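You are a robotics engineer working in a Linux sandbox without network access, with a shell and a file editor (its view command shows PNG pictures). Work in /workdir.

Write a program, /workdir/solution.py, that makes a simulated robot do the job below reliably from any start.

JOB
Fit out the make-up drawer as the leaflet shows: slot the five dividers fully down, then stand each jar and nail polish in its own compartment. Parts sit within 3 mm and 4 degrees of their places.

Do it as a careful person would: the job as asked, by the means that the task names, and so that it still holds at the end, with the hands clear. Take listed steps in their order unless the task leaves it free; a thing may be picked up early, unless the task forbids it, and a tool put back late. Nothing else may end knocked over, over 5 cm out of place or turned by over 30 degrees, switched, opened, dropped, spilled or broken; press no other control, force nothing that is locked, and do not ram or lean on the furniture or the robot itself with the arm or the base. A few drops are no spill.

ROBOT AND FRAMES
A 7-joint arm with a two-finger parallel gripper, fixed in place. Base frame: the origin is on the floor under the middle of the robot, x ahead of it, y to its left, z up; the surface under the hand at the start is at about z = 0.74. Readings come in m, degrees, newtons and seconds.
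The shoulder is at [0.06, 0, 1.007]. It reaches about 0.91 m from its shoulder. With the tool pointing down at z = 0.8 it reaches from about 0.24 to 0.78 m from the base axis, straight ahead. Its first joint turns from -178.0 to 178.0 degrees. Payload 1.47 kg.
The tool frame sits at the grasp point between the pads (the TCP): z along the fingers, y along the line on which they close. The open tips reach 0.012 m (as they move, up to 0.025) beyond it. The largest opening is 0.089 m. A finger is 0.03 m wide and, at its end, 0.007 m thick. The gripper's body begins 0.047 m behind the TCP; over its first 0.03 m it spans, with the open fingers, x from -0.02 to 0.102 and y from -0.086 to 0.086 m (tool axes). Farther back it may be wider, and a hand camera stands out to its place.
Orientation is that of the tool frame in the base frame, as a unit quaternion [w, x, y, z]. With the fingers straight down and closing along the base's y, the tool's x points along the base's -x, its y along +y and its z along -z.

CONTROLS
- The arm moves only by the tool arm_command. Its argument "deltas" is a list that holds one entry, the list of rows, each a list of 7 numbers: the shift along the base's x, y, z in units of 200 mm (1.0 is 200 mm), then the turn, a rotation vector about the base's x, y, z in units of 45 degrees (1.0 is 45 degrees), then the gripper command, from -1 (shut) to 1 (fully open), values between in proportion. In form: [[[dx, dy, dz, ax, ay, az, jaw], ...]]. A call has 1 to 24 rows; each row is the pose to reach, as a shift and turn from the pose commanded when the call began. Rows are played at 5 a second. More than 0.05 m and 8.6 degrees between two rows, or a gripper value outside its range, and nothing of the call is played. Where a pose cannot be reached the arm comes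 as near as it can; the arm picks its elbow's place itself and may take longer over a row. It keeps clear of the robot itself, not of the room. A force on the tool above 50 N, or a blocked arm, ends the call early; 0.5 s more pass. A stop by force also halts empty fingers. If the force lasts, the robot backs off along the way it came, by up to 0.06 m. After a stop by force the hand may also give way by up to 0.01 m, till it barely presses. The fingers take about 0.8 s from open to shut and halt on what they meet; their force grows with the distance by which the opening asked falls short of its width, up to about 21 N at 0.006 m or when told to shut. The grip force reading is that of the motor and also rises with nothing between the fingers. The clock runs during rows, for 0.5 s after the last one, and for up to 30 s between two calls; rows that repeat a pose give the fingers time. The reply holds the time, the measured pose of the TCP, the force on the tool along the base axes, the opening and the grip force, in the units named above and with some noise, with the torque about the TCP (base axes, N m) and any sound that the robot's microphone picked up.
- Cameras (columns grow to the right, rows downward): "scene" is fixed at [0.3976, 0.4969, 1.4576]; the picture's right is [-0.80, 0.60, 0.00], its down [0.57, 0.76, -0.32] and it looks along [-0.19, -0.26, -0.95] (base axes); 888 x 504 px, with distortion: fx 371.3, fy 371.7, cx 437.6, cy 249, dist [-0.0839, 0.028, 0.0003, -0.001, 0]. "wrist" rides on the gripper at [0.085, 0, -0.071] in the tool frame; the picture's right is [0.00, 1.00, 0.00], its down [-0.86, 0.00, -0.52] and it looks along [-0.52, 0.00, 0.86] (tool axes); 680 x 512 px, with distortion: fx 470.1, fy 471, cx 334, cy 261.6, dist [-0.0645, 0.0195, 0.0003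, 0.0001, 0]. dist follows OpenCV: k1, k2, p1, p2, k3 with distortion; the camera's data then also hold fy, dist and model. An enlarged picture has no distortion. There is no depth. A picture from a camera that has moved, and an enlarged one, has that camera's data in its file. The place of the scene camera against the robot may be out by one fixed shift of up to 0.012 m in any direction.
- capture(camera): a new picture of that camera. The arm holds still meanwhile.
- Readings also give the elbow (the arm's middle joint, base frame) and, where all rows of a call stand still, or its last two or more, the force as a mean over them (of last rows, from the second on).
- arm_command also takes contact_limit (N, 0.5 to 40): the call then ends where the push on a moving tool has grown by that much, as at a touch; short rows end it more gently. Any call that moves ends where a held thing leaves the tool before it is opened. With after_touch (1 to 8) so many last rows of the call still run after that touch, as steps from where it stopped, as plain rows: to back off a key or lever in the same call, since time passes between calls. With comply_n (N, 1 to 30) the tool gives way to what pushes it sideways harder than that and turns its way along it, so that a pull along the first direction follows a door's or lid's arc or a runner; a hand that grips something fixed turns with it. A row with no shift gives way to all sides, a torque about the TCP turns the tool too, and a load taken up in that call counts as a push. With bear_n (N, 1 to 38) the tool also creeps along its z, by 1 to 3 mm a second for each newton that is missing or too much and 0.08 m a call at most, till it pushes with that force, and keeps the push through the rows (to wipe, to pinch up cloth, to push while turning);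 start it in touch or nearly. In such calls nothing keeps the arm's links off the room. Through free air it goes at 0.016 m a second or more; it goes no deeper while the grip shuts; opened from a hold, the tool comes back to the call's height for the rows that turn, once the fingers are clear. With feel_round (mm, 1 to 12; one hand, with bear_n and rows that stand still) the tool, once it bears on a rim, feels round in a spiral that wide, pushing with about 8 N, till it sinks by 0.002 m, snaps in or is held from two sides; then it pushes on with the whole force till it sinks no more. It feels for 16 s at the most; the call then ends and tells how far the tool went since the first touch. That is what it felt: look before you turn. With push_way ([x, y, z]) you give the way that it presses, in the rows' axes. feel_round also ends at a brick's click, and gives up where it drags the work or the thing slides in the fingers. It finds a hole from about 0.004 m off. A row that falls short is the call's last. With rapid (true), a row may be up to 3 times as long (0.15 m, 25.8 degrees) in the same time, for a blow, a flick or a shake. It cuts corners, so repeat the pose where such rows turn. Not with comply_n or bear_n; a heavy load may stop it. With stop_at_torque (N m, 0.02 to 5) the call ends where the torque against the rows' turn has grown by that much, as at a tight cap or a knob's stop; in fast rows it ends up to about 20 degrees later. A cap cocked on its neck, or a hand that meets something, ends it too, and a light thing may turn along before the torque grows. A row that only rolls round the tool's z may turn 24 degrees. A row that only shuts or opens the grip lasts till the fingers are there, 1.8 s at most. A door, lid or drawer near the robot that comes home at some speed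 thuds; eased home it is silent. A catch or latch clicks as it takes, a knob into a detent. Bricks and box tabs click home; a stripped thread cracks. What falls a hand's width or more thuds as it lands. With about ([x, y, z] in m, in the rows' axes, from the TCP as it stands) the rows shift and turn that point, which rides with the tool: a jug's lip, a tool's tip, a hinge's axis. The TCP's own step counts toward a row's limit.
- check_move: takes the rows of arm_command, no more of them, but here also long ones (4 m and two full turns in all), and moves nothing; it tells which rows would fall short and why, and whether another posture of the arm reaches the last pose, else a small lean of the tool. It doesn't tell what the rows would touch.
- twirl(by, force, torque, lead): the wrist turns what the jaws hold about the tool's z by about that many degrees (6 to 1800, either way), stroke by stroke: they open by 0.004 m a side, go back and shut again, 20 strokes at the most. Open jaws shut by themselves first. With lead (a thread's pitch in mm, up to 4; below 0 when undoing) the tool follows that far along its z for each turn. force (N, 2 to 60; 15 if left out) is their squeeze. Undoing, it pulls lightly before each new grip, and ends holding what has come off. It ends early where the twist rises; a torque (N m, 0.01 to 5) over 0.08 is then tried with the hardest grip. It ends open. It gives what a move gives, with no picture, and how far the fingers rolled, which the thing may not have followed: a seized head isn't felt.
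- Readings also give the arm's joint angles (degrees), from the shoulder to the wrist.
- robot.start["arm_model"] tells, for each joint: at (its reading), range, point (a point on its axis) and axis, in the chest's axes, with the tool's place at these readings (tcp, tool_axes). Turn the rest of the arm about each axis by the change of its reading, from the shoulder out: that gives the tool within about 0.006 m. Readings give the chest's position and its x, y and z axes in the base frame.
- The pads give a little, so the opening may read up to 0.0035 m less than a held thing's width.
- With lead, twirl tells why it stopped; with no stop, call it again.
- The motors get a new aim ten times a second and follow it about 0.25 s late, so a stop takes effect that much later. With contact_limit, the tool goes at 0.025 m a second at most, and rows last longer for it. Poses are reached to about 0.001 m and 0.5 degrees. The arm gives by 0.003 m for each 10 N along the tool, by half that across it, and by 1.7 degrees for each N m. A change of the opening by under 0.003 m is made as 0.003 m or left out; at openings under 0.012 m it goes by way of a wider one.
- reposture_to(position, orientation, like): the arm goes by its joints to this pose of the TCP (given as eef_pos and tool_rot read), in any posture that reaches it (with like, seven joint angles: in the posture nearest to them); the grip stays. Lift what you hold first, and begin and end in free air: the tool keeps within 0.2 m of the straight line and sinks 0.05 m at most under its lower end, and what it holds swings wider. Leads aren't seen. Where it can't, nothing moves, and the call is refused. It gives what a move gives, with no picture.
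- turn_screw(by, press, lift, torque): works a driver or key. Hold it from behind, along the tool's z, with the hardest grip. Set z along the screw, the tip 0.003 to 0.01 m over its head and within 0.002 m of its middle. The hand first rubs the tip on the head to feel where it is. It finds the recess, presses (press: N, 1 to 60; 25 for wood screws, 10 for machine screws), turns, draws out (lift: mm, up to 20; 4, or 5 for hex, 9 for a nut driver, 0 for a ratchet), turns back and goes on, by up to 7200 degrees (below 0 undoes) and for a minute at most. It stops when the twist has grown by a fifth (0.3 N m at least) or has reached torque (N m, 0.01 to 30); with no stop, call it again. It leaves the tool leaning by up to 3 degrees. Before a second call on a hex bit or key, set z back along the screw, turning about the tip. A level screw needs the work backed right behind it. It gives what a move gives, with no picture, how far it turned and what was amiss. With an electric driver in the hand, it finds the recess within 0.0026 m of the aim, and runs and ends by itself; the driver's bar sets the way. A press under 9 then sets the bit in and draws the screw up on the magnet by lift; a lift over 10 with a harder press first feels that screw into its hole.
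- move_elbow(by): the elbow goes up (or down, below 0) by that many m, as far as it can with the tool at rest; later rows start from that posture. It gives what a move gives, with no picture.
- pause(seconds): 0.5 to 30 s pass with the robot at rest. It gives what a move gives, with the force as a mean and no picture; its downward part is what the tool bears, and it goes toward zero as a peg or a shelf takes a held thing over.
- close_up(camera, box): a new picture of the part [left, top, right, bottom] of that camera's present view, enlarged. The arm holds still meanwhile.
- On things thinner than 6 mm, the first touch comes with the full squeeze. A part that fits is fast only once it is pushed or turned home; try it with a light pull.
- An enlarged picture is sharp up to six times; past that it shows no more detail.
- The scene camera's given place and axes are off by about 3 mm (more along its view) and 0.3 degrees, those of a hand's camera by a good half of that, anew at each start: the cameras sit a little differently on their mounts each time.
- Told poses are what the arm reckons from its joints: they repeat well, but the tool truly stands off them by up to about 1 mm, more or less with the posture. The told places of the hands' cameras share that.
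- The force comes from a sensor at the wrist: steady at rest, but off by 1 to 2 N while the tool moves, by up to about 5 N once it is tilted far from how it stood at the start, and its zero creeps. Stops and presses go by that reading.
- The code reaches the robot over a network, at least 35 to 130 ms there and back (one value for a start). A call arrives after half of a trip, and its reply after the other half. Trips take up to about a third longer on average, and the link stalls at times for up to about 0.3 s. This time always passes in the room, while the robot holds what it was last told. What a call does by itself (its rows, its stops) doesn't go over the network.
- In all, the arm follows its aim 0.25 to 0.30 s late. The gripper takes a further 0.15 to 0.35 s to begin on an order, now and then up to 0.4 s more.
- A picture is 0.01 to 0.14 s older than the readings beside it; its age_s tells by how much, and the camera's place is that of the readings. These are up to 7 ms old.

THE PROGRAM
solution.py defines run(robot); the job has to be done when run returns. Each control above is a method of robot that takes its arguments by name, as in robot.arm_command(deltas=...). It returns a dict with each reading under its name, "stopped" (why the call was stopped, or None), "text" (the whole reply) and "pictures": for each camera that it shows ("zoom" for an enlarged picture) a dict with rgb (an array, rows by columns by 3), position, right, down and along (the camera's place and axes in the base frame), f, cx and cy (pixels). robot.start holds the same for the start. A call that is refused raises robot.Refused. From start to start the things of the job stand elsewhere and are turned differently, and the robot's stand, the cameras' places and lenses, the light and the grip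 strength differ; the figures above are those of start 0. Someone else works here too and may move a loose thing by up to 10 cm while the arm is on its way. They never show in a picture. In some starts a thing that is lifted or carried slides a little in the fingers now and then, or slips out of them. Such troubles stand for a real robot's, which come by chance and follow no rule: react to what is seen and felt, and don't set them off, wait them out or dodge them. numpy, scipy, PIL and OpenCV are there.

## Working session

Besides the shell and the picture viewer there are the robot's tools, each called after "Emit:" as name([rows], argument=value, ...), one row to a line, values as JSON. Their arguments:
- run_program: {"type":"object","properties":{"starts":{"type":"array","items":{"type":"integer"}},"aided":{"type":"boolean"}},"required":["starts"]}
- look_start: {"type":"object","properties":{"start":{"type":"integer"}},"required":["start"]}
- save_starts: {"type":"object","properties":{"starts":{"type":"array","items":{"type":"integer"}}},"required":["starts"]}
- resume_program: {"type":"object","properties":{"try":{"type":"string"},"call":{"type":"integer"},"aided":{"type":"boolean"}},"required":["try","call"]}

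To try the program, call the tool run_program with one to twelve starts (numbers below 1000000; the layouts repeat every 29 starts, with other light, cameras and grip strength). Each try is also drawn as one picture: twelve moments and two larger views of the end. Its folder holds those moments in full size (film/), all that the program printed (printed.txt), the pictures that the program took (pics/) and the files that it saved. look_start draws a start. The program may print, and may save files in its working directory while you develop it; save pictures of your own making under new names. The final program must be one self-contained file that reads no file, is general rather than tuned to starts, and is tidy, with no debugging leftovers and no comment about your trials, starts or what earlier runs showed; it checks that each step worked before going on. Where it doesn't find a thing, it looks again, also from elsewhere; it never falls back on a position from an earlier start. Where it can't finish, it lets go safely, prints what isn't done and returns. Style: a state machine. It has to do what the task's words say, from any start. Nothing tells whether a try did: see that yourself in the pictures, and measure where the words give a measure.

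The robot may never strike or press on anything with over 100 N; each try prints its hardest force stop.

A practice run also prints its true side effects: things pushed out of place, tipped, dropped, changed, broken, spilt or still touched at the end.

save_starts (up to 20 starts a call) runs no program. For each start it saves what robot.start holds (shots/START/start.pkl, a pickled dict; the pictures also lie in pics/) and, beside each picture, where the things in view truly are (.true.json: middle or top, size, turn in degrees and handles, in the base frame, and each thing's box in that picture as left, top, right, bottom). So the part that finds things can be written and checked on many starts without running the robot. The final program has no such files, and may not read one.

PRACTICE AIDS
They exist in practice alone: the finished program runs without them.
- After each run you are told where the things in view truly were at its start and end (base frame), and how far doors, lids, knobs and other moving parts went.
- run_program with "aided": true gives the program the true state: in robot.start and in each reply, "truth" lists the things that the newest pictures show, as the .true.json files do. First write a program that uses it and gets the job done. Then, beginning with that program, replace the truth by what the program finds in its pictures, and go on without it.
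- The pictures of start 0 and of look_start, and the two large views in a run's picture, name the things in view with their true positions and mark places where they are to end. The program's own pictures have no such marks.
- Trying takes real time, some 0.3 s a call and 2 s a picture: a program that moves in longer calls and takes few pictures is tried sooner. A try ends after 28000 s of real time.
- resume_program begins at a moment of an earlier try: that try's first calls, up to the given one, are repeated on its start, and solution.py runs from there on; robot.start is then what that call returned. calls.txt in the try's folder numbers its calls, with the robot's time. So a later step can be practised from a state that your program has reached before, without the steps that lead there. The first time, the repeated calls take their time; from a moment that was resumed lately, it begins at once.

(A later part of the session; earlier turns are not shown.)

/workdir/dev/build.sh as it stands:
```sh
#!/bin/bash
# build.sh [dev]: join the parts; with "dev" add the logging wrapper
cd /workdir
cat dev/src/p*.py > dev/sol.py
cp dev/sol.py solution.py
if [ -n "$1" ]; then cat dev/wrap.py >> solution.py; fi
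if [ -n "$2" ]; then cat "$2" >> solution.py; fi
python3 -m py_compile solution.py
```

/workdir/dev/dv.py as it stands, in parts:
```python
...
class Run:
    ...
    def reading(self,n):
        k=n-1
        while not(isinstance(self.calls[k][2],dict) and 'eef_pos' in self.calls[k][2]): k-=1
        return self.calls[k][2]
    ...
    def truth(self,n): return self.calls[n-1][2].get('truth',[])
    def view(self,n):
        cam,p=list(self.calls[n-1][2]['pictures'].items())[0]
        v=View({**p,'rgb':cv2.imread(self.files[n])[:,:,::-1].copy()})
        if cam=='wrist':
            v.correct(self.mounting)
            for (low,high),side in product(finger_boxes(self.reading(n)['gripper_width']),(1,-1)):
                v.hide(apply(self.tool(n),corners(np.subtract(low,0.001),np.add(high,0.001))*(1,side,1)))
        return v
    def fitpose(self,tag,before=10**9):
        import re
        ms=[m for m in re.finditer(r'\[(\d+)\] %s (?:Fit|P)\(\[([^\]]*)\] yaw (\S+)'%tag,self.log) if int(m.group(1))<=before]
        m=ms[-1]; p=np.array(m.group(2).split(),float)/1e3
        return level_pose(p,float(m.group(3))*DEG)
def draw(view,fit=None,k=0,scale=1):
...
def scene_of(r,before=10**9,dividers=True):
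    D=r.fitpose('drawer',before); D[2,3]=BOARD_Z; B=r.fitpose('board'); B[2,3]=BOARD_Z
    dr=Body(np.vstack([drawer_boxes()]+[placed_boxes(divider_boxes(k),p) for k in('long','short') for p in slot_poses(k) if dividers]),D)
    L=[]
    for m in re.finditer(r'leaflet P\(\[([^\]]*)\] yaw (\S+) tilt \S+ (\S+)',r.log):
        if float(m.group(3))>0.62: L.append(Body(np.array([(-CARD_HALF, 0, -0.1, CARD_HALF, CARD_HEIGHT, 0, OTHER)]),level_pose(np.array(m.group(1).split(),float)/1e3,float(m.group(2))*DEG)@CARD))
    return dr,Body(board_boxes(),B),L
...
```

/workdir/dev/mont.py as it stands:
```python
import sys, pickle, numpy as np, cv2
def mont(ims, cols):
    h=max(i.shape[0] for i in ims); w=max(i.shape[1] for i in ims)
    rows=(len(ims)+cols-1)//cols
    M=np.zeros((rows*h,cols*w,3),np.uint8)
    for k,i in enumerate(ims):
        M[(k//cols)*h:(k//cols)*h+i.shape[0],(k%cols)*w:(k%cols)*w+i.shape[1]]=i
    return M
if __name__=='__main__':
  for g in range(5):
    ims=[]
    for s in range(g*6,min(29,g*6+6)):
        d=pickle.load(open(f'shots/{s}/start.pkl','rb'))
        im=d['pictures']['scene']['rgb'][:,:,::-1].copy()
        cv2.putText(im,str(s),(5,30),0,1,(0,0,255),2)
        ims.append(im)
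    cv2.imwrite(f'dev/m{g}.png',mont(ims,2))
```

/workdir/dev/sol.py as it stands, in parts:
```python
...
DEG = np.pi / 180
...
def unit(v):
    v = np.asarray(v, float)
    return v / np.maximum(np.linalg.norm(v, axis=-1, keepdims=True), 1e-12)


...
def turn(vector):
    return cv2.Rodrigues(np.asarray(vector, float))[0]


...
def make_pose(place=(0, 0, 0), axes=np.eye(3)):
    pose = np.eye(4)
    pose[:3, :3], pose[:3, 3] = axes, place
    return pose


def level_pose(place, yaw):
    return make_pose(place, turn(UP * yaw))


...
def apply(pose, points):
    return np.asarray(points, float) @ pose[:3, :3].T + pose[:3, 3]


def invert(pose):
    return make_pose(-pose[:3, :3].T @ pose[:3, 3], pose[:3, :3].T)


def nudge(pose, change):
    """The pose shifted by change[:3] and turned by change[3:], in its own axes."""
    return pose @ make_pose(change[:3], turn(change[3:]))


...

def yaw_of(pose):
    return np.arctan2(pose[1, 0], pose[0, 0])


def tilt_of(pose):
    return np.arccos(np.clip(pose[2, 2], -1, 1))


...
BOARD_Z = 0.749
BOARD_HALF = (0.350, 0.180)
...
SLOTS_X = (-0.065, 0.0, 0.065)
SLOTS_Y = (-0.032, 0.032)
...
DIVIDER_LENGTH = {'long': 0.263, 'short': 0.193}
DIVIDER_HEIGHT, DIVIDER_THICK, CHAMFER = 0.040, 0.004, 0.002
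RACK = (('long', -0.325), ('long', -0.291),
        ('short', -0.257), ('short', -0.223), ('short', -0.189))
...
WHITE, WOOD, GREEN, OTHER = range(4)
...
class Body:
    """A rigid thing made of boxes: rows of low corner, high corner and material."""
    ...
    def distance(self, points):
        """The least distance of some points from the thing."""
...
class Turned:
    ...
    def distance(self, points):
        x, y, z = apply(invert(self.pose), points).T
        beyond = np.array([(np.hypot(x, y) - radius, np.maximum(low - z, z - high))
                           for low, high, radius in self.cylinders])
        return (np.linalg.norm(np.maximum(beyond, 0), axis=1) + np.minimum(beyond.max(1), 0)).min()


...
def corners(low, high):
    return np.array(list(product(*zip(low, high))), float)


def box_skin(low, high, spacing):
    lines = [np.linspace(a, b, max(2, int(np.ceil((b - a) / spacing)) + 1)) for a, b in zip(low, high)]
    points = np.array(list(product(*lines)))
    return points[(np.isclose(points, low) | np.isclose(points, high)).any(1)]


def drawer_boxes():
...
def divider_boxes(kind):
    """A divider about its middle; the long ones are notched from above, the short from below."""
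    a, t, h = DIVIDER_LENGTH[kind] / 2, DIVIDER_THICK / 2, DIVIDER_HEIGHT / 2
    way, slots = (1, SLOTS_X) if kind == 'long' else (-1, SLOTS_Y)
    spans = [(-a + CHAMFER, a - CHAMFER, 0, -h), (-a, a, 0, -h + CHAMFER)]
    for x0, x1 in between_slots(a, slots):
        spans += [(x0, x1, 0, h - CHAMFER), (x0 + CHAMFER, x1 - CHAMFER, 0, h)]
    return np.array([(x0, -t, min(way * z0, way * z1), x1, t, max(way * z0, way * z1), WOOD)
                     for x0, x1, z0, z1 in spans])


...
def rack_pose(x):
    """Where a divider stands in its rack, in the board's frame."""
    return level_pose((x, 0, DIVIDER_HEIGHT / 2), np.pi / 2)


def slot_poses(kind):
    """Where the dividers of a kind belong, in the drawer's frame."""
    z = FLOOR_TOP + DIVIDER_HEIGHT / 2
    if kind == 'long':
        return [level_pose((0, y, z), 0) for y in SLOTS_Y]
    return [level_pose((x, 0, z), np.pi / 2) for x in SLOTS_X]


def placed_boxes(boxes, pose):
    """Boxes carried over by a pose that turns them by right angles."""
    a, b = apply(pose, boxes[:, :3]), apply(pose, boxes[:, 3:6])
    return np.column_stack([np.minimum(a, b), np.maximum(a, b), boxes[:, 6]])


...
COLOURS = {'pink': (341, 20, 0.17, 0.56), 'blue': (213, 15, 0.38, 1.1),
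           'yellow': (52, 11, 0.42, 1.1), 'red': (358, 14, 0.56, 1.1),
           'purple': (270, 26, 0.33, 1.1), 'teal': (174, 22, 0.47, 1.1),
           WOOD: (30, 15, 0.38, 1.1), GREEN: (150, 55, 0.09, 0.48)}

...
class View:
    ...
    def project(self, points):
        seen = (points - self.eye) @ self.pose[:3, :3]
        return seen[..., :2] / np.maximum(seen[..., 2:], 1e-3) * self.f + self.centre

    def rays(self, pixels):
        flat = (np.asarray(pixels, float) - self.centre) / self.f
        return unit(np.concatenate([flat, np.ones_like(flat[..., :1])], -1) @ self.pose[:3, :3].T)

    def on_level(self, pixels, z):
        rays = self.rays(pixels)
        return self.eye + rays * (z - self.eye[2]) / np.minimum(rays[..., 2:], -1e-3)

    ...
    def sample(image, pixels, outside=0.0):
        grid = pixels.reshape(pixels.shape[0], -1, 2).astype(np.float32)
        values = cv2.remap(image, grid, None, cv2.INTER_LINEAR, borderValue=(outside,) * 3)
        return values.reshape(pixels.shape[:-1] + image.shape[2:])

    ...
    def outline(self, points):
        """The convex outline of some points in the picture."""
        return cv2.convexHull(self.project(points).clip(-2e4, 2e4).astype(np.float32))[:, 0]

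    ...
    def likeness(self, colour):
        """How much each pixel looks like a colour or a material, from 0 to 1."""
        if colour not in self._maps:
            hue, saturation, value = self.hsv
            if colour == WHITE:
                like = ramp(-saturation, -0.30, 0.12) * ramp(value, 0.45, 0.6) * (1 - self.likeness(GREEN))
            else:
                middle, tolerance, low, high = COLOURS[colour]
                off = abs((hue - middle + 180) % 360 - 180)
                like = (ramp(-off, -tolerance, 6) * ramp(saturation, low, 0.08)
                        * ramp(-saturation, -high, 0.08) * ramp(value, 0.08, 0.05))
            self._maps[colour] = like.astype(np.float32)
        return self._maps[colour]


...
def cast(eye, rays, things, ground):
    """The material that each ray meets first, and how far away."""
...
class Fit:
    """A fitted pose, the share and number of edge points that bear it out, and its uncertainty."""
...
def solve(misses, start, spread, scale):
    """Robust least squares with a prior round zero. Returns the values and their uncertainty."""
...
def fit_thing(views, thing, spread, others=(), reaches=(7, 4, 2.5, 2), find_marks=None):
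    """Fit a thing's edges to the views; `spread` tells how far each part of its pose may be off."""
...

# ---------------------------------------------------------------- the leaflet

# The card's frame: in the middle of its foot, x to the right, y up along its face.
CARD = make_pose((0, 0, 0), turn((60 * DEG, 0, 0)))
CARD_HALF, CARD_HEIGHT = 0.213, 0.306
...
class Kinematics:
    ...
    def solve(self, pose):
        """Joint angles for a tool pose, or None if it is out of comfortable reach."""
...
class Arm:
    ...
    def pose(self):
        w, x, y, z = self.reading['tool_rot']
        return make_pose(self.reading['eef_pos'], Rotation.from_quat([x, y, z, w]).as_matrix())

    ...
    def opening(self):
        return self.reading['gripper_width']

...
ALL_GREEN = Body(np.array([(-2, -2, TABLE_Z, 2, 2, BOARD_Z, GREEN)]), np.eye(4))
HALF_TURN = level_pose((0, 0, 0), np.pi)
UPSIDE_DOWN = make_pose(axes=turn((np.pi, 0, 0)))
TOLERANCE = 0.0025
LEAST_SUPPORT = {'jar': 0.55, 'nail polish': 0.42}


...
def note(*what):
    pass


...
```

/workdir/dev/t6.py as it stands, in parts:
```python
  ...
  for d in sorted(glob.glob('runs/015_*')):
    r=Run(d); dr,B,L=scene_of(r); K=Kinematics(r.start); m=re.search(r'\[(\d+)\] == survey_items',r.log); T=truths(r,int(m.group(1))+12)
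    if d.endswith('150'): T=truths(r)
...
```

View /workdir/dev/m0.png

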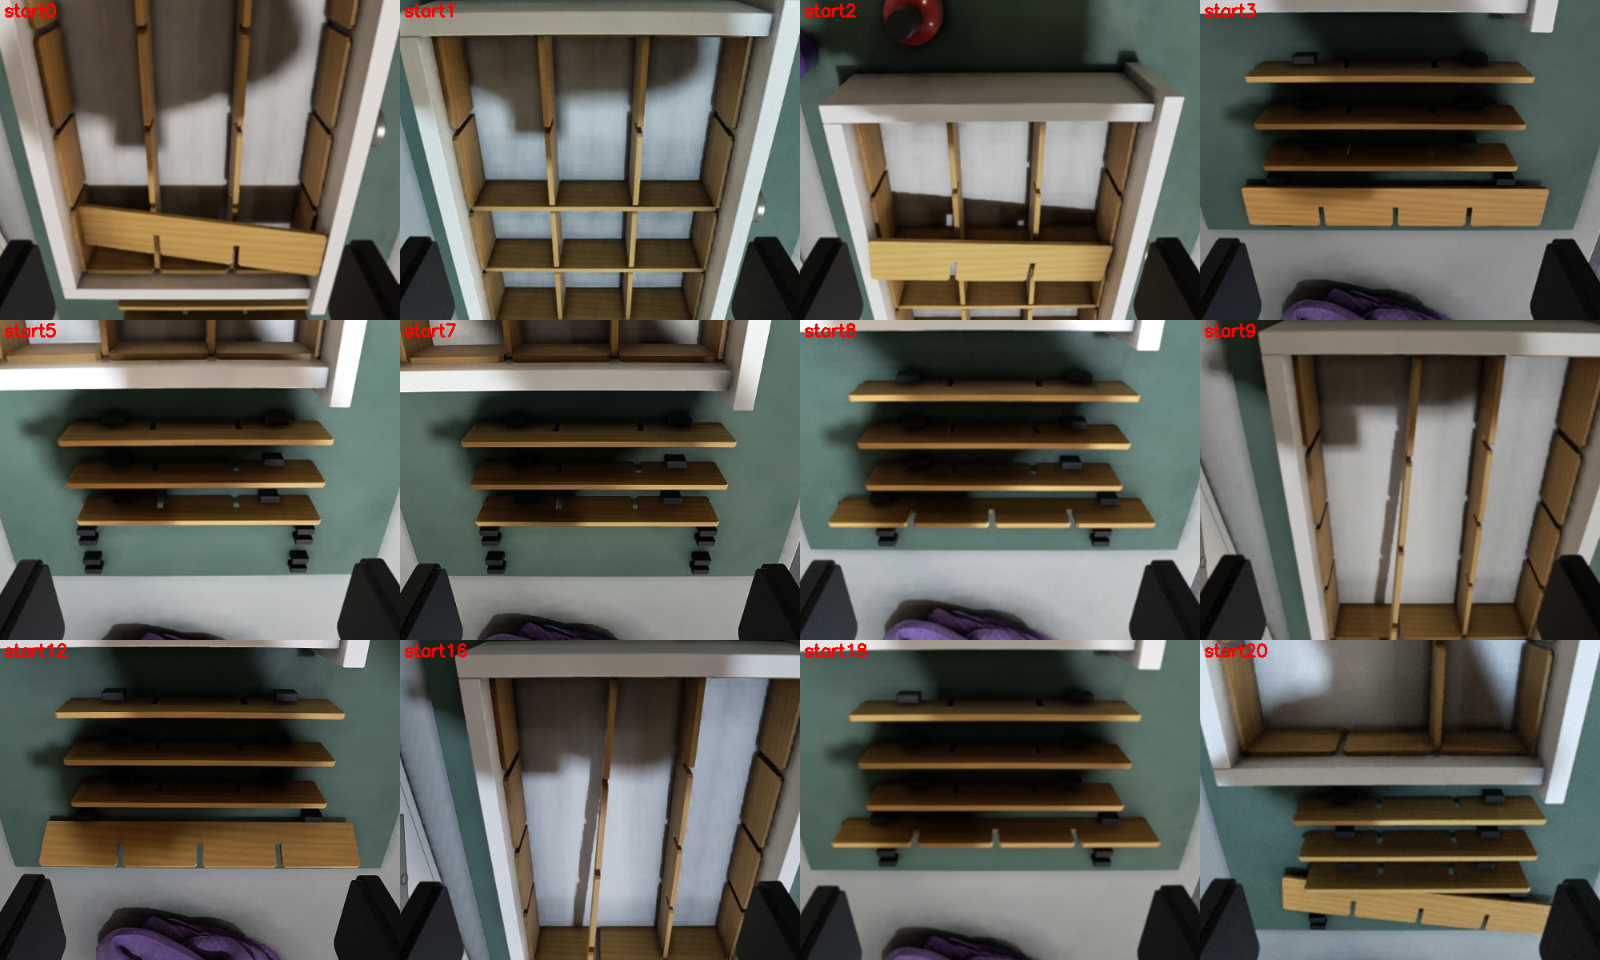

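```bash
cd /workdir; cat > dev/c2.py <<'E'
import sys; sys.path.insert(0,'dev')
from dv import *
import time
def drop_case(d):
    r=Run(d); ns=sorted(r.files)[-4:]
    m=re.search(r'SPOT P\(\[([^\]]*)\] yaw (\S+) tilt \S+ (\[.*\]) (\d)',r.log)
    k=int(m.group(4)); spot=np.array(m.group(1).split(),float)/1e3
    D=r.fitpose('drawer'); D[2,3]=BOARD_Z; B=r.fitpose('board'); B[2,3]=BOARD_Z
    slots=slot_poses('long')+slot_poses('short')
    dr=Body(np.vstack([drawer_boxes()]+[placed_boxes(divider_boxes(RACK[i][0]),slots[i]) for i in range(k)]),D)
    _,board,L=scene_of(r)
    rest=[Body(divider_boxes(kind),B@rack_pose(x)) for kind,x in RACK[k+1:]]
    T={}
    cands=[t for n in ns for t in r.truth(n) if t['name']==RACK[k][0]+' divider']
    known=[b.pose[:3,3] for b in rest]+[(D@slots[i])[:3,3] for i in range(k)]
    t=max(cands,key=lambda t:min(np.linalg.norm(np.array(t['centre'])-p) for p in known))
    return r,[r.view(n) for n in ns],[dr,board,*L,*rest],RACK[k][0],spot,t
if __name__=='__main__':
    ims=[]
    for d in sorted(glob.glob('runs/017_*'),key=lambda d:int(d.split('start')[1])):
        r,views,things,kind,spot,t=drop_case(d)
        v=views[0]
        t0=time.time()
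        grid=np.stack(np.meshgrid(np.arange(0,v.size[0],3),np.arange(0,v.size[1],3)),-1)
        mat,dep=cast(v.eye,v.rays(grid.reshape(-1,2)),things,WHITE); mat=mat.reshape(grid.shape[:2])
        wood=(cv2.erode(v.likeness(WOOD),np.ones((2,2)))[::3,::3]>0.5)&(v.hidden[::3,::3]==0)
        stray=wood&(cv2.dilate(np.isin(mat,(WOOD,OTHER)).astype(np.uint8),np.ones((3,3)))==0)
        print(d,time.time()-t0,stray.sum())
        im=draw(v)
        for p in grid[wood]: cv2.circle(im,tuple(p),0,(255,0,0),-1)
        for p in grid[stray]: cv2.circle(im,tuple(p),1,(0,0,255),-1)
        ims.append(cv2.resize(im,None,fx=.56,fy=.56,interpolation=cv2.INTER_AREA))
    cv2.imwrite('dev/m0.png',mont(ims,4))
E
python3 dev/c2.py
```

```text
runs/017_start0 0.46087050437927246 1156
runs/017_start1 0.352125883102417 348
runs/017_start2 0.3633711338043213 671
runs/017_start3 0.3355288505554199 1276
runs/017_start5 0.3333096504211426 86
runs/017_start7 0.36867523193359375 98
runs/017_start8 0.32709717750549316 137
runs/017_start9 0.32181215286254883 301
runs/017_start12 0.3275425434112549 868
runs/017_start16 0.30405712127685547 172
runs/017_start18 0.342144250869751 192
runs/017_start20 0.3596689701080322 1272
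```

View /workdir/dev/m0.png

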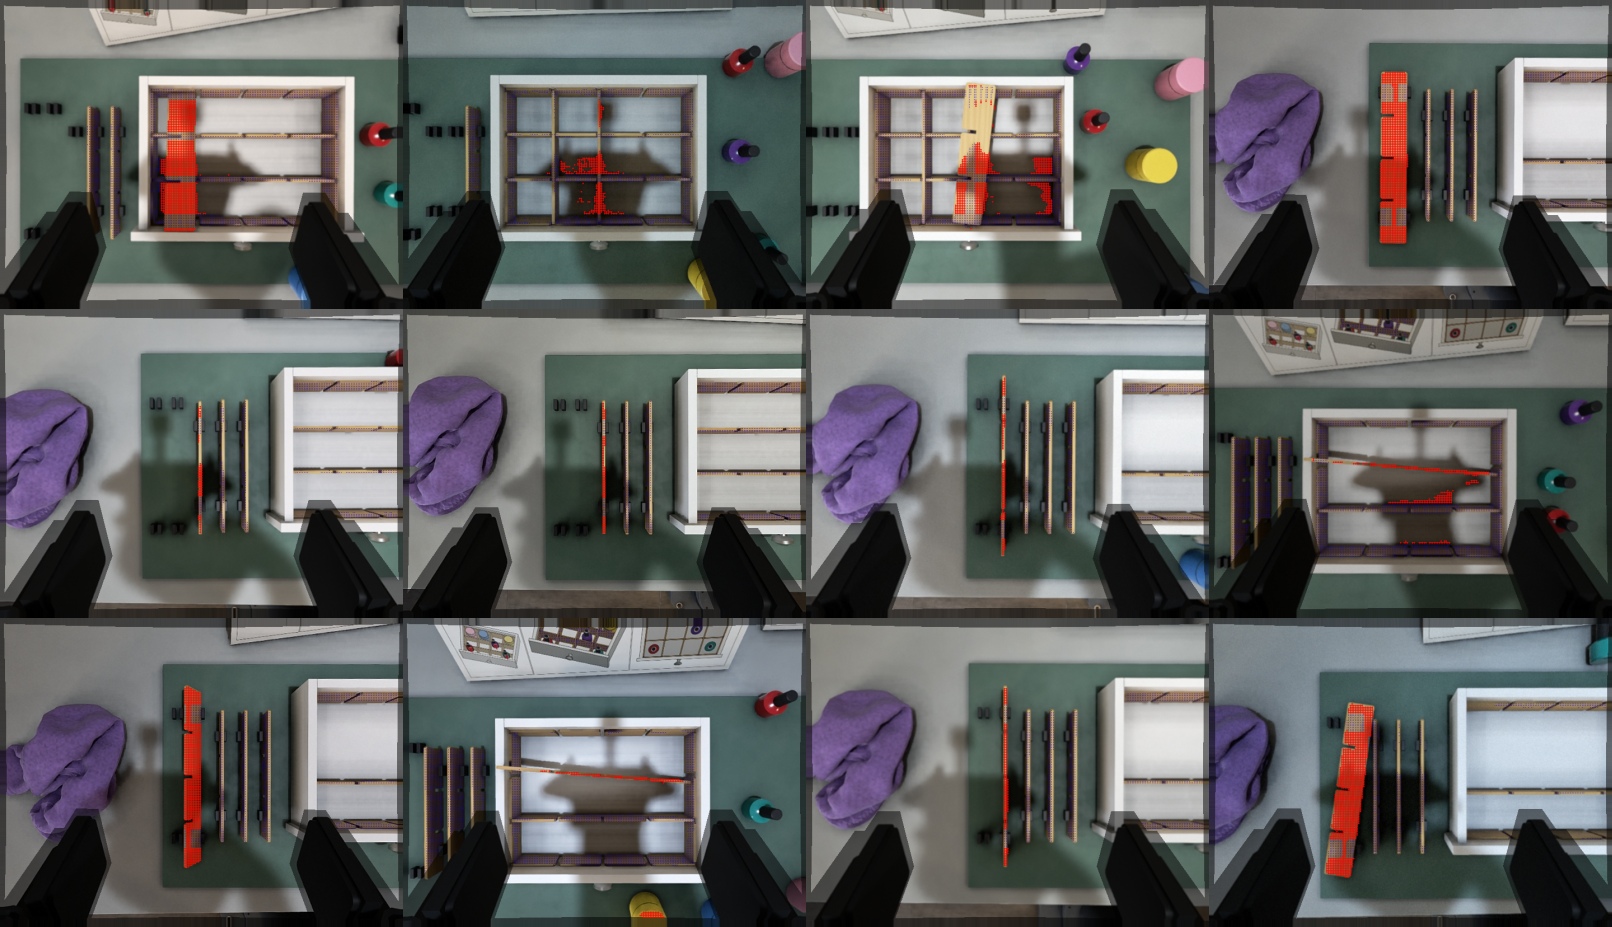

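```bash
cd /workdir; cat > dev/c3.py <<'E'
import sys; sys.path.insert(0,'dev')
from c2 import *
W=[];N=[]
# statistics from known scene parts in many ordinary views
for d in sorted(glob.glob('runs/017_*'))+sorted(glob.glob('runs/016_*')):
    r=Run(d)
    ms=[m for m in re.finditer(r'\[(\d+)\] drawer Fit\(\[([^\]]*)\] yaw (\S+)',r.log)]
    for m in ms[:11]:
        n=int(m.group(1))
        if n not in r.files: continue
        k=len([x for x in re.finditer(r'\[(\d+)\] seated',r.log) if int(x.group(1))<n])
        if k>=5 and r.log.find('survey')>0 and n>int(re.search(r'\[(\d+)\] == survey',r.log).group(1))+6: continue
        if r.reading(n)['gripper_width']<0.05 : continue
        D=level_pose((*(np.array(m.group(2).split(),float)/1e3)[:2],BOARD_Z),float(m.group(3))*DEG)
        slots=slot_poses('long')+slot_poses('short')
        dr=Body(np.vstack([drawer_boxes()]+[placed_boxes(divider_boxes(RACK[i][0]),slots[i]) for i in range(k)]),D)
        v=r.view(n)
        grid=np.stack(np.meshgrid(np.arange(0,v.size[0],4),np.arange(0,v.size[1],4)),-1)
        mat,dep=cast(v.eye,v.rays(grid.reshape(-1,2)),[dr],OTHER); mat=mat.reshape(grid.shape[:2])
        hsv=np.stack(v.hsv,-1)[::4,::4]; ok=v.hidden[::4,::4]==0
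        W.append(hsv[ok&(cv2.erode((mat==WOOD).astype(np.uint8),np.ones((3,3)))>0)]); N.append(hsv[ok&(cv2.erode((mat==WHITE).astype(np.uint8),np.ones((3,3)))>0)])
for d,box in (('runs/017_start2',None),('runs/017_start0',None),('runs/017_start1',None),('runs/017_start9',None)):
    r,views,things,kind,spot,t=drop_case(d)
    for v in views:
        grid=np.stack(np.meshgrid(np.arange(0,v.size[0],4),np.arange(0,v.size[1],4)),-1)
        mat,dep=cast(v.eye,v.rays(grid.reshape(-1,2)),things,OTHER); mat=mat.reshape(grid.shape[:2])
        hsv=np.stack(v.hsv,-1)[::4,::4]; ok=v.hidden[::4,::4]==0
        N.append(hsv[ok&(cv2.erode((mat==WHITE).astype(np.uint8),np.ones((3,3)))>0)])
W=np.vstack(W);N=np.vstack(N)
def hist(A,i,j,ri,rj):
    H=np.histogram2d(A[:,j],A[:,i],200,[rj,ri])[0]; return cv2.resize(np.log1p(H)/np.log1p(H).max()*255,(600,600),interpolation=0)[::-1]
Nw=N[(N[:,0]>5)&(N[:,0]<60)]
a=np.dstack([hist(Nw,2,1,(0,1),(0,1)),hist(Nw,2,1,(0,1),(0,1))*0.6,hist(W,2,1,(0,1),(0,1))])
Ns=N[N[:,1]>0.3]
b=np.dstack([hist(Ns,2,0,(0,1),(0,60)),hist(Ns,2,0,(0,1),(0,60))*0.6,hist(W,2,0,(0,1),(0,60))])
for im in (a,b):
    im[::60]=90; im[:,::60]=90
cv2.imwrite('dev/m0.png',np.hstack([a,b]))
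E
python3 dev/c3.py
```

```text
[ WARN:0@13.443] global loadsave.cpp:1063 imwrite_ Unsupported depth image for selected encoder is fallbacked to CV_8U.
```

View /workdir/dev/m0.png

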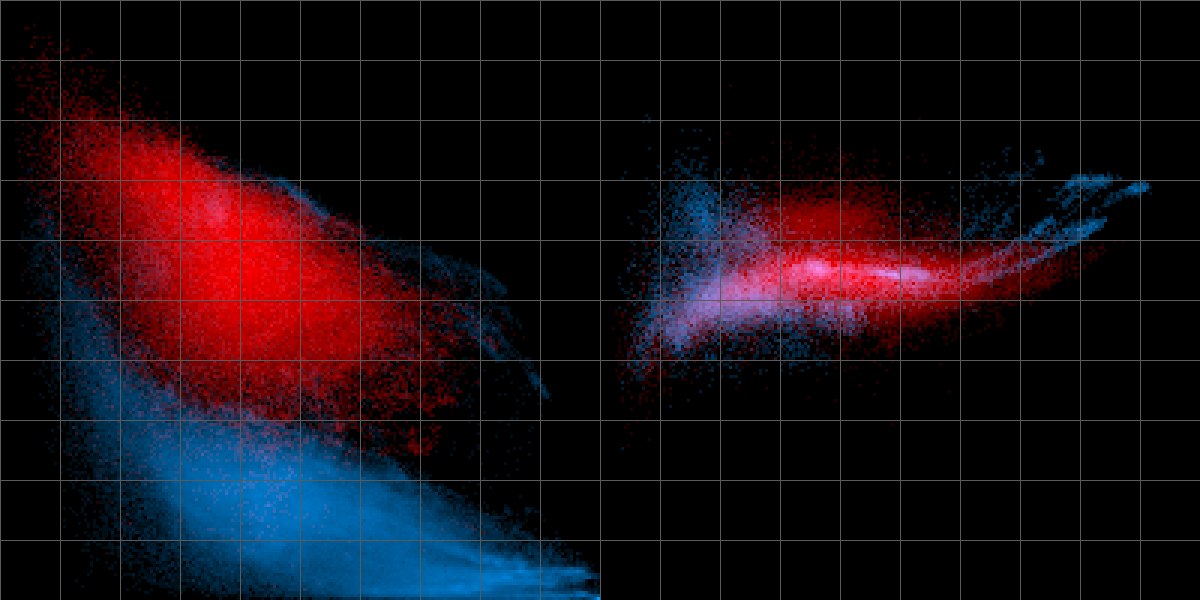

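```bash
cd /workdir; python3 - <<'E'
import re
p='dev/src/p2_vision.py'; s=open(p).read()
s=s.replace("WOOD: (30, 15, 0.38, 1.1), GREEN","WOOD: (32, 15, 0.58, 1.5), GREEN")
s=s.replace("""                middle, tolerance, low, high = COLOURS[colour]
""","""                middle, tolerance, low, high = COLOURS[colour]
                if colour == WOOD:  # light makes wood paler, and shade makes white browner
                    saturation = saturation + 0.34 * value
""")
open(p,'w').write(s)
p='dev/src/p3_find.py'; s=open(p).read()
new='''

# ---------------------------------------------------------------- finding a divider that has fallen

ANYWHERE = np.array([0.2, 0.2, 0.2, 2.0, 2.0, 2.0])
NEARBY = (0.004, 0.003, 0.003, 5 * DEG, 1.5 * DEG, 1.5 * DEG)


class Traces:
    """What a view shows of a stray divider: wood where the known things have none."""
    STEP = 3

    def __init__(self, view, things, board):
        grid = np.stack(np.meshgrid(*(np.arange(0, size, self.STEP) for size in view.size)), -1)
        rays = view.rays(grid)
        material, depth = (values.reshape(grid.shape[:2])
                           for values in cast(view.eye, rays.reshape(-1, 3), things, WHITE))
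        beside = abs(apply(invert(board.pose), view.eye + rays * depth[..., None])[..., 1]) > BOARD_HALF[1] + 0.02
        known = cv2.dilate((np.isin(material, (WOOD, OTHER)) | beside).astype(np.uint8), np.ones((3, 3)))
        wood = view.likeness(WOOD) > 0.5
        strays = grid[(wood & (view.hidden == 0))[::self.STEP, ::self.STEP] & (known == 0)]
        self.view, self.depth = view, cv2.erode(depth.astype(np.float32), np.ones((3, 3)))
        self.strays = np.random.default_rng(0).permutation(strays)[:max(len(strays) // 12, 40)]
        self.from_wood = cv2.distanceTransform((~wood & (view.hidden == 0)).astype(np.uint8), cv2.DIST_L2, 5)

    def misses(self, pose, half):
        """How many pixels the strays lie outside a plate, and the plate's visible points from any wood."""
        view, h = self.view, DIVIDER_HEIGHT / 2
        ends = view.project(apply(pose, [(-half, 0, -h), (half, 0, -h), (half, 0, h), (-half, 0, h)]))
        sides, offsets = np.roll(ends, -1, 0) - ends, self.strays[:, None] - ends
        share = np.clip((offsets * sides).sum(2) / ((sides * sides).sum(1) + 1e-6), 0, 1)
        apart = np.linalg.norm(offsets - share[..., None] * sides, axis=2).min(1)
        left = sides[:, 0] * offsets[..., 1] > sides[:, 1] * offsets[..., 0]
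        outside = np.where(left.all(1) | ~left.any(1), 0, np.maximum(apart - 2.5, 0))
        points = apply(pose, face_points(half))
        pixels = view.project(points)
        visible = view.sample(self.depth, pixels / self.STEP) > np.linalg.norm(points - view.eye, axis=1) - 0.004
        return np.concatenate([outside, view.sample(self.from_wood, pixels) * visible])


@lru_cache(maxsize=None)
def face_points(half):
    return np.array(list(product(np.linspace(-half, half, 12) * 0.99, (0,), (-0.0195, -0.007, 0.007, 0.0195))))


def trace_line(traces):
    """The middle of the traces and the direction along them, roughly; None if there are hardly any."""
    points = np.vstack([t.view.on_level(t.strays, BOARD_Z + 0.03) for t in traces])
    if len(points) < 20:
        return None
    pairs = np.random.default_rng(0).choice(points, (200, 2))
    bands = [(abs(local[:, 0]) < 0.14) & (abs(local[:, 1]) < 0.025) for local in (
        apply(invert(level_pose((a + b) / 2, np.arctan2(b[1] - a[1], b[0] - a[0]))), points) for a, b in pairs)]
    points = points[max(bands, key=np.sum)]
    x, y, _ = np.linalg.svd(points - points.mean(0), full_matrices=False)[2][0]
    return level_pose(points.mean(0), np.arctan2(y, x))


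def notch_contrast(views, divider, pose):
    """How much a divider stands out along the lines where its notches should be."""
    way, slots = NOTCHES[divider]
    points = np.array(list(product(slots, np.linspace(-0.008, 0.008, 33), (0,), np.linspace(0.007, 0.016, 4) * way)))
    points = apply(pose, np.column_stack([points[:, 0] + points[:, 1], points[:, 2:]])).reshape(-1, 4, 3)
    contrasts = []
    for view in views:
        pixels = view.project(points)
        shade = np.log(view.sample(view.rgb, pixels) + 12).reshape(len(slots), 33, 4, 3)
        before, after = shade[:, 10:-10] - shade[:, :-20], shade[:, 10:-10] - shade[:, 20:]
        line = np.where(before * after > 0, np.minimum(abs(before), abs(after)), 0).max(3)
        facing = abs(unit(view.eye - pose[:3, 3]) @ pose[:3, 1])
        contrasts.append(facing * np.median(line, axis=2).max(1).mean())
    return np.mean(contrasts)


def locate_divider(traces, kind, others):
    """Fit a divider to its traces in any posture, then to its edges; its notches tell which way up it is."""
    line, half, views = trace_line(traces), DIVIDER_LENGTH[kind] / 2, [t.view for t in traces]
    if line is None:
        return Fit(None)
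    found = []
    for roll, shift in product(np.arange(0, 180, 45) * DEG, (-0.03, 0.03)):
        pose = nudge(line, (shift, 0, 0, roll, 0, 0))

        def misses(change):
            return np.concatenate([t.misses(nudge(pose, change), half) for t in traces])
        for scale in (12, 2):
            pose = nudge(pose, solve(misses, np.full(6, 1e-3), ANYWHERE, scale)[0])
        found.append((np.log1p(misses(np.zeros(6)) ** 2 / 4).sum(), pose))
    note('found', *[round(c) for c, _ in found])
    pose = min(found, key=lambda f: f[0])[1]
    poses = (pose, pose @ UPSIDE_DOWN)
    note('notch', [round(notch_contrast(views, kind, p), 3) for p in poses], pose)
    pose = max(poses, key=lambda p: notch_contrast(views, kind, p) + 0.02 * p[2, 2])
    return fit_thing(views, Body(divider_boxes(kind), pose), NEARBY, others, (5, 3, 2.5, 2))


# ---------------------------------------------------------------- the leaflet
'''
s=s.replace("\n\n# ---------------------------------------------------------------- the leaflet\n",new)
open(p,'w').write(s)
p='dev/src/p1_base.py'; s=open(p).read()
s=s.replace("""    way, slots = (1, SLOTS_X) if kind == 'long' else (-1, SLOTS_Y)
""","""    way, slots = NOTCHES[kind]
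""").replace('''    """A divider about its middle; the long ones are notched from above, the short from below."""''','''    """A divider about its middle, with x along it and z up."""''')
s=s.replace("RACK = (('long'","NOTCHES = {'long': (1, SLOTS_X), 'short': (-1, SLOTS_Y)}  # from above, from below\nRACK = (('long'")
s=s.replace("""def yaw_of(pose):""","""HALF_TURN = level_pose((0, 0, 0), np.pi)
UPSIDE_DOWN = make_pose(axes=turn((np.pi, 0, 0)))


def yaw_of(pose):""")
open(p,'w').write(s)
p='dev/src/p7_job.py'; s=open(p).read()
s=s.replace("""HALF_TURN = level_pose((0, 0, 0), np.pi)
UPSIDE_DOWN = make_pose(axes=turn((np.pi, 0, 0)))
""","")
open(p,'w').write(s)
E
dev/build.sh
cat > dev/c4.py <<'E'
import sys; sys.path.insert(0,'dev')
from c2 import *
import sol
sol.note=lambda *a:print('    ',*[x if not isinstance(x,np.ndarray) else (x[:3,3]*1e3).round(1) for x in a])
ims=[]
for d in sorted(glob.glob('runs/017_*'),key=lambda d:int(d.split('start')[1])):
    r,views,things,kind,spot,t=drop_case(d)
    t0=time.time()
    views=[views[0],views[1],views[3]] if len(sys.argv)<2 else views
    tr=[Traces(v,things,things[1]) for v in views]
    fit=locate_divider(tr,kind,things)
    P=fit.pose; z=apply(P,corners(*(np.array([DIVIDER_LENGTH[kind]/2,.002,.02])*s for s in(-1,1))))[:,2]
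    print(d[9:],'err',((P[:3,3]-t['centre'])*1e3).round(1),'tilt %.1f/%d'%(tilt_of(P)/DEG,t['tilt']),'z',z.min().round(4),z.max().round(4),t['foot_top_z'],'sup %.2f n %d'%(fit.support,fit.count),np.r_[fit.sigma[:3]*1e3,fit.sigma[3:]/DEG].round(1),'pen %.1f'%(1e3*min(b.distance(apply(P,box_skin((-DIVIDER_LENGTH[kind]/2,-.002,-.02),(DIVIDER_LENGTH[kind]/2,.002,.02),.004))) for b in things)),'t %.1f'%(time.time()-t0))
    im=draw(views[1],fit); cv2.polylines(im,[views[1].outline(apply(P,corners(*(np.array([DIVIDER_LENGTH[kind]/2,.002,.02])*s for s in(-1,1))))).round().astype(np.int32)],True,(255,0,0))
    ims.append(cv2.resize(im[60:460,110:610],None,fx=.8,fy=.8,interpolation=cv2.INTER_AREA))
cv2.imwrite('dev/m0.png',mont(ims,4))
E
python3 dev/c4.py
```

```text
     found 292 293 59 46 32 51 46 42
     notch [np.float64(0.023), np.float64(0.994)] [160.6 579.3 799. ]
start0 err [-1.7  0.3  1.7] tilt 92.8/90 z 0.7837 0.8278 [0.783, 0.825] sup 0.74 n 114 [0.1 0.1 0.1 0.4 0.1 0.1] pen -0.4 t 2.0
     found 65 55 204 210 275 303 203 208
     notch [np.float64(0.301), np.float64(0.237)] [296.6 527.  777.6]
start1 err [ 3.  -0.4 -0. ] tilt 6.2/0 z 0.7547 0.7952 [0.755, 0.795] sup 0.75 n 56 [4.  1.3 0.1 4.  0.1 0.1] pen -1.7 t 1.7
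     found 245 265 138 172 138 141 172 176
     notch [np.float64(0.701), np.float64(0.008)] [307.2 445.2 806.9]
start2 err [-1.1 -1.4 -0. ] tilt 88.8/91 z 0.7978 0.8221 [0.799, 0.821] sup 0.85 n 77 [0.1 0.2 0.1 0.8 0.1 0.2] pen -0.5 t 1.7
     found 371 371 19 17 15 8 16 18
     notch [np.float64(1.365), np.float64(0.007)] [ 60.  641.1 765.8]
start3 err [0.2 1.2 0.7] tilt 90.5/90 z 0.7632 0.7682 [0.763, 0.767] sup 0.89 n 285 [0.1 0.1 0.  0.3 0.  0.1] pen -0.7 t 1.7
     found 7 7 162 164 225 164 132 196
     notch [np.float64(0.462), np.float64(0.003)] [110.  607.1 771.3]
start5 err [ 0.1 -0.2  0. ] tilt 1.0/0 z 0.7488 0.7892 [0.749, 0.789] sup 1.00 n 113 [0.1 0.1 0.1 0.4 0.2 0.1] pen -7.1 t 1.8
     found 11 8 183 184 200 256 255 108
     notch [np.float64(0.434), np.float64(0.012)] [489.1 518.  770.5]
start7 err [ 0.7 -0.5  0.3] tilt 0.9/0 z 0.7492 0.7894 [0.749, 0.789] sup 1.00 n 139 [0.1 0.1 0.1 0.4 0.1 0.1] pen -6.7 t 1.7
     found 30 31 281 245 250 231 220 205
     notch [np.float64(0.318), np.float64(0.019)] [504.  591.3 770.9]
start8 err [-0.2 -0.5  1.2] tilt 0.1/0 z 0.7501 0.7904 [0.749, 0.789] sup 0.97 n 195 [0.1 0.1 0.1 0.3 0.1 0. ] pen -5.9 t 1.7
     found 12 13 85 370 329 362 228 357
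     notch [np.float64(0.016), np.float64(0.01)] [317.4 533.3 815.7]
start9 err [ 0.3  0.  -0.4] tilt 14.4/14 z 0.7536 0.8576 [0.754, 0.857] sup 0.89 n 99 [0.4 0.2 0.7 0.6 0.6 0. ] pen -1.4 t 1.6
     found 4 6 107 39 210 179 176 179
     notch [np.float64(0.459), np.float64(0.026)] [137.3 584.9 778.1]
start12 err [ 0.4 -0.1  0.5] tilt 32.0/32 z 0.7594 0.7956 [0.759, 0.795] sup 0.99 n 263 [0.1 0.1 0.1 0.2 0.1 0. ] pen -4.6 t 1.9
     found 171 171 565 552 636 619 555 536
     notch [np.float64(0.014), np.float64(0.005)] [380.9 403.5 809.8]
start16 err [-0.5 -0.3  2.1] tilt 13.7/14 z 0.7578 0.8584 [0.754, 0.857] sup 0.88 n 106 [0.4 0.1 0.9 0.2 0.6 0.1] pen 0.5 t 1.6
     found 11 10 186 217 189 254 14 279
     notch [np.float64(0.389), np.float64(0.021)] [117.  652.2 770. ]
start18 err [-0.3 -2.2 -0.2] tilt 0.3/0 z 0.7485 0.7892 [0.749, 0.789] sup 0.95 n 208 [0.1 0.1 0.1 0.3 0.1 0. ] pen -7.4 t 1.8
     found 250 250 91 35 15 14 252 15
     notch [np.float64(1.387), np.float64(0.026)] [ 62.2 631.3 764.1]
start20 err [-0.8 -0.5  0.2] tilt 91.9/90 z 0.7622 0.7683 [0.763, 0.767] sup 0.95 n 269 [0.1 0.1 0.  0.4 0.  0.1] pen -1.7 t 2.0
```

```bash
cd /workdir; cat > dev/c5.py <<'E'
import sys; sys.path.insert(0,'dev')
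from c2 import *
ims=[]
for d,idx in (('runs/017_start7',0),('runs/017_start7',1),('runs/017_start7',2),('runs/017_start5',2),('runs/017_start5',1),('runs/017_start7',3)):
    r,views,things,kind,spot,t=drop_case(d)
    v=views[idx]; B=things[1].pose
    c=apply(B,(-0.308,0.0975,0.008)); p=v.project(c)
    k=8; M=np.array([[k,0,250-k*p[0]],[0,k,200-k*p[1]]])
    im=cv2.warpAffine((v.rgb[:,:,::-1]/255)**0.5*300,M,(500,400),flags=cv2.INTER_CUBIC).clip(0,255).astype(np.uint8)
    for x in (-0.325,-0.291):
        for x0,x1 in ((-0.0085,-0.0025),(0.0025,0.0085)):
            q=v.project(apply(B,[(x+x0,0.0915,.015),(x+x1,0.0915,.015),(x+x1,0.1035,.015),(x+x0,0.1035,.015)]))
            cv2.polylines(im,[(q*k+M[:,2]).round().astype(np.int32)],True,(0,0,255))
    ims.append(im)
cv2.imwrite('dev/m0.png',mont(ims,3))
E
python3 dev/c5.py
```

```text
(no output)
```

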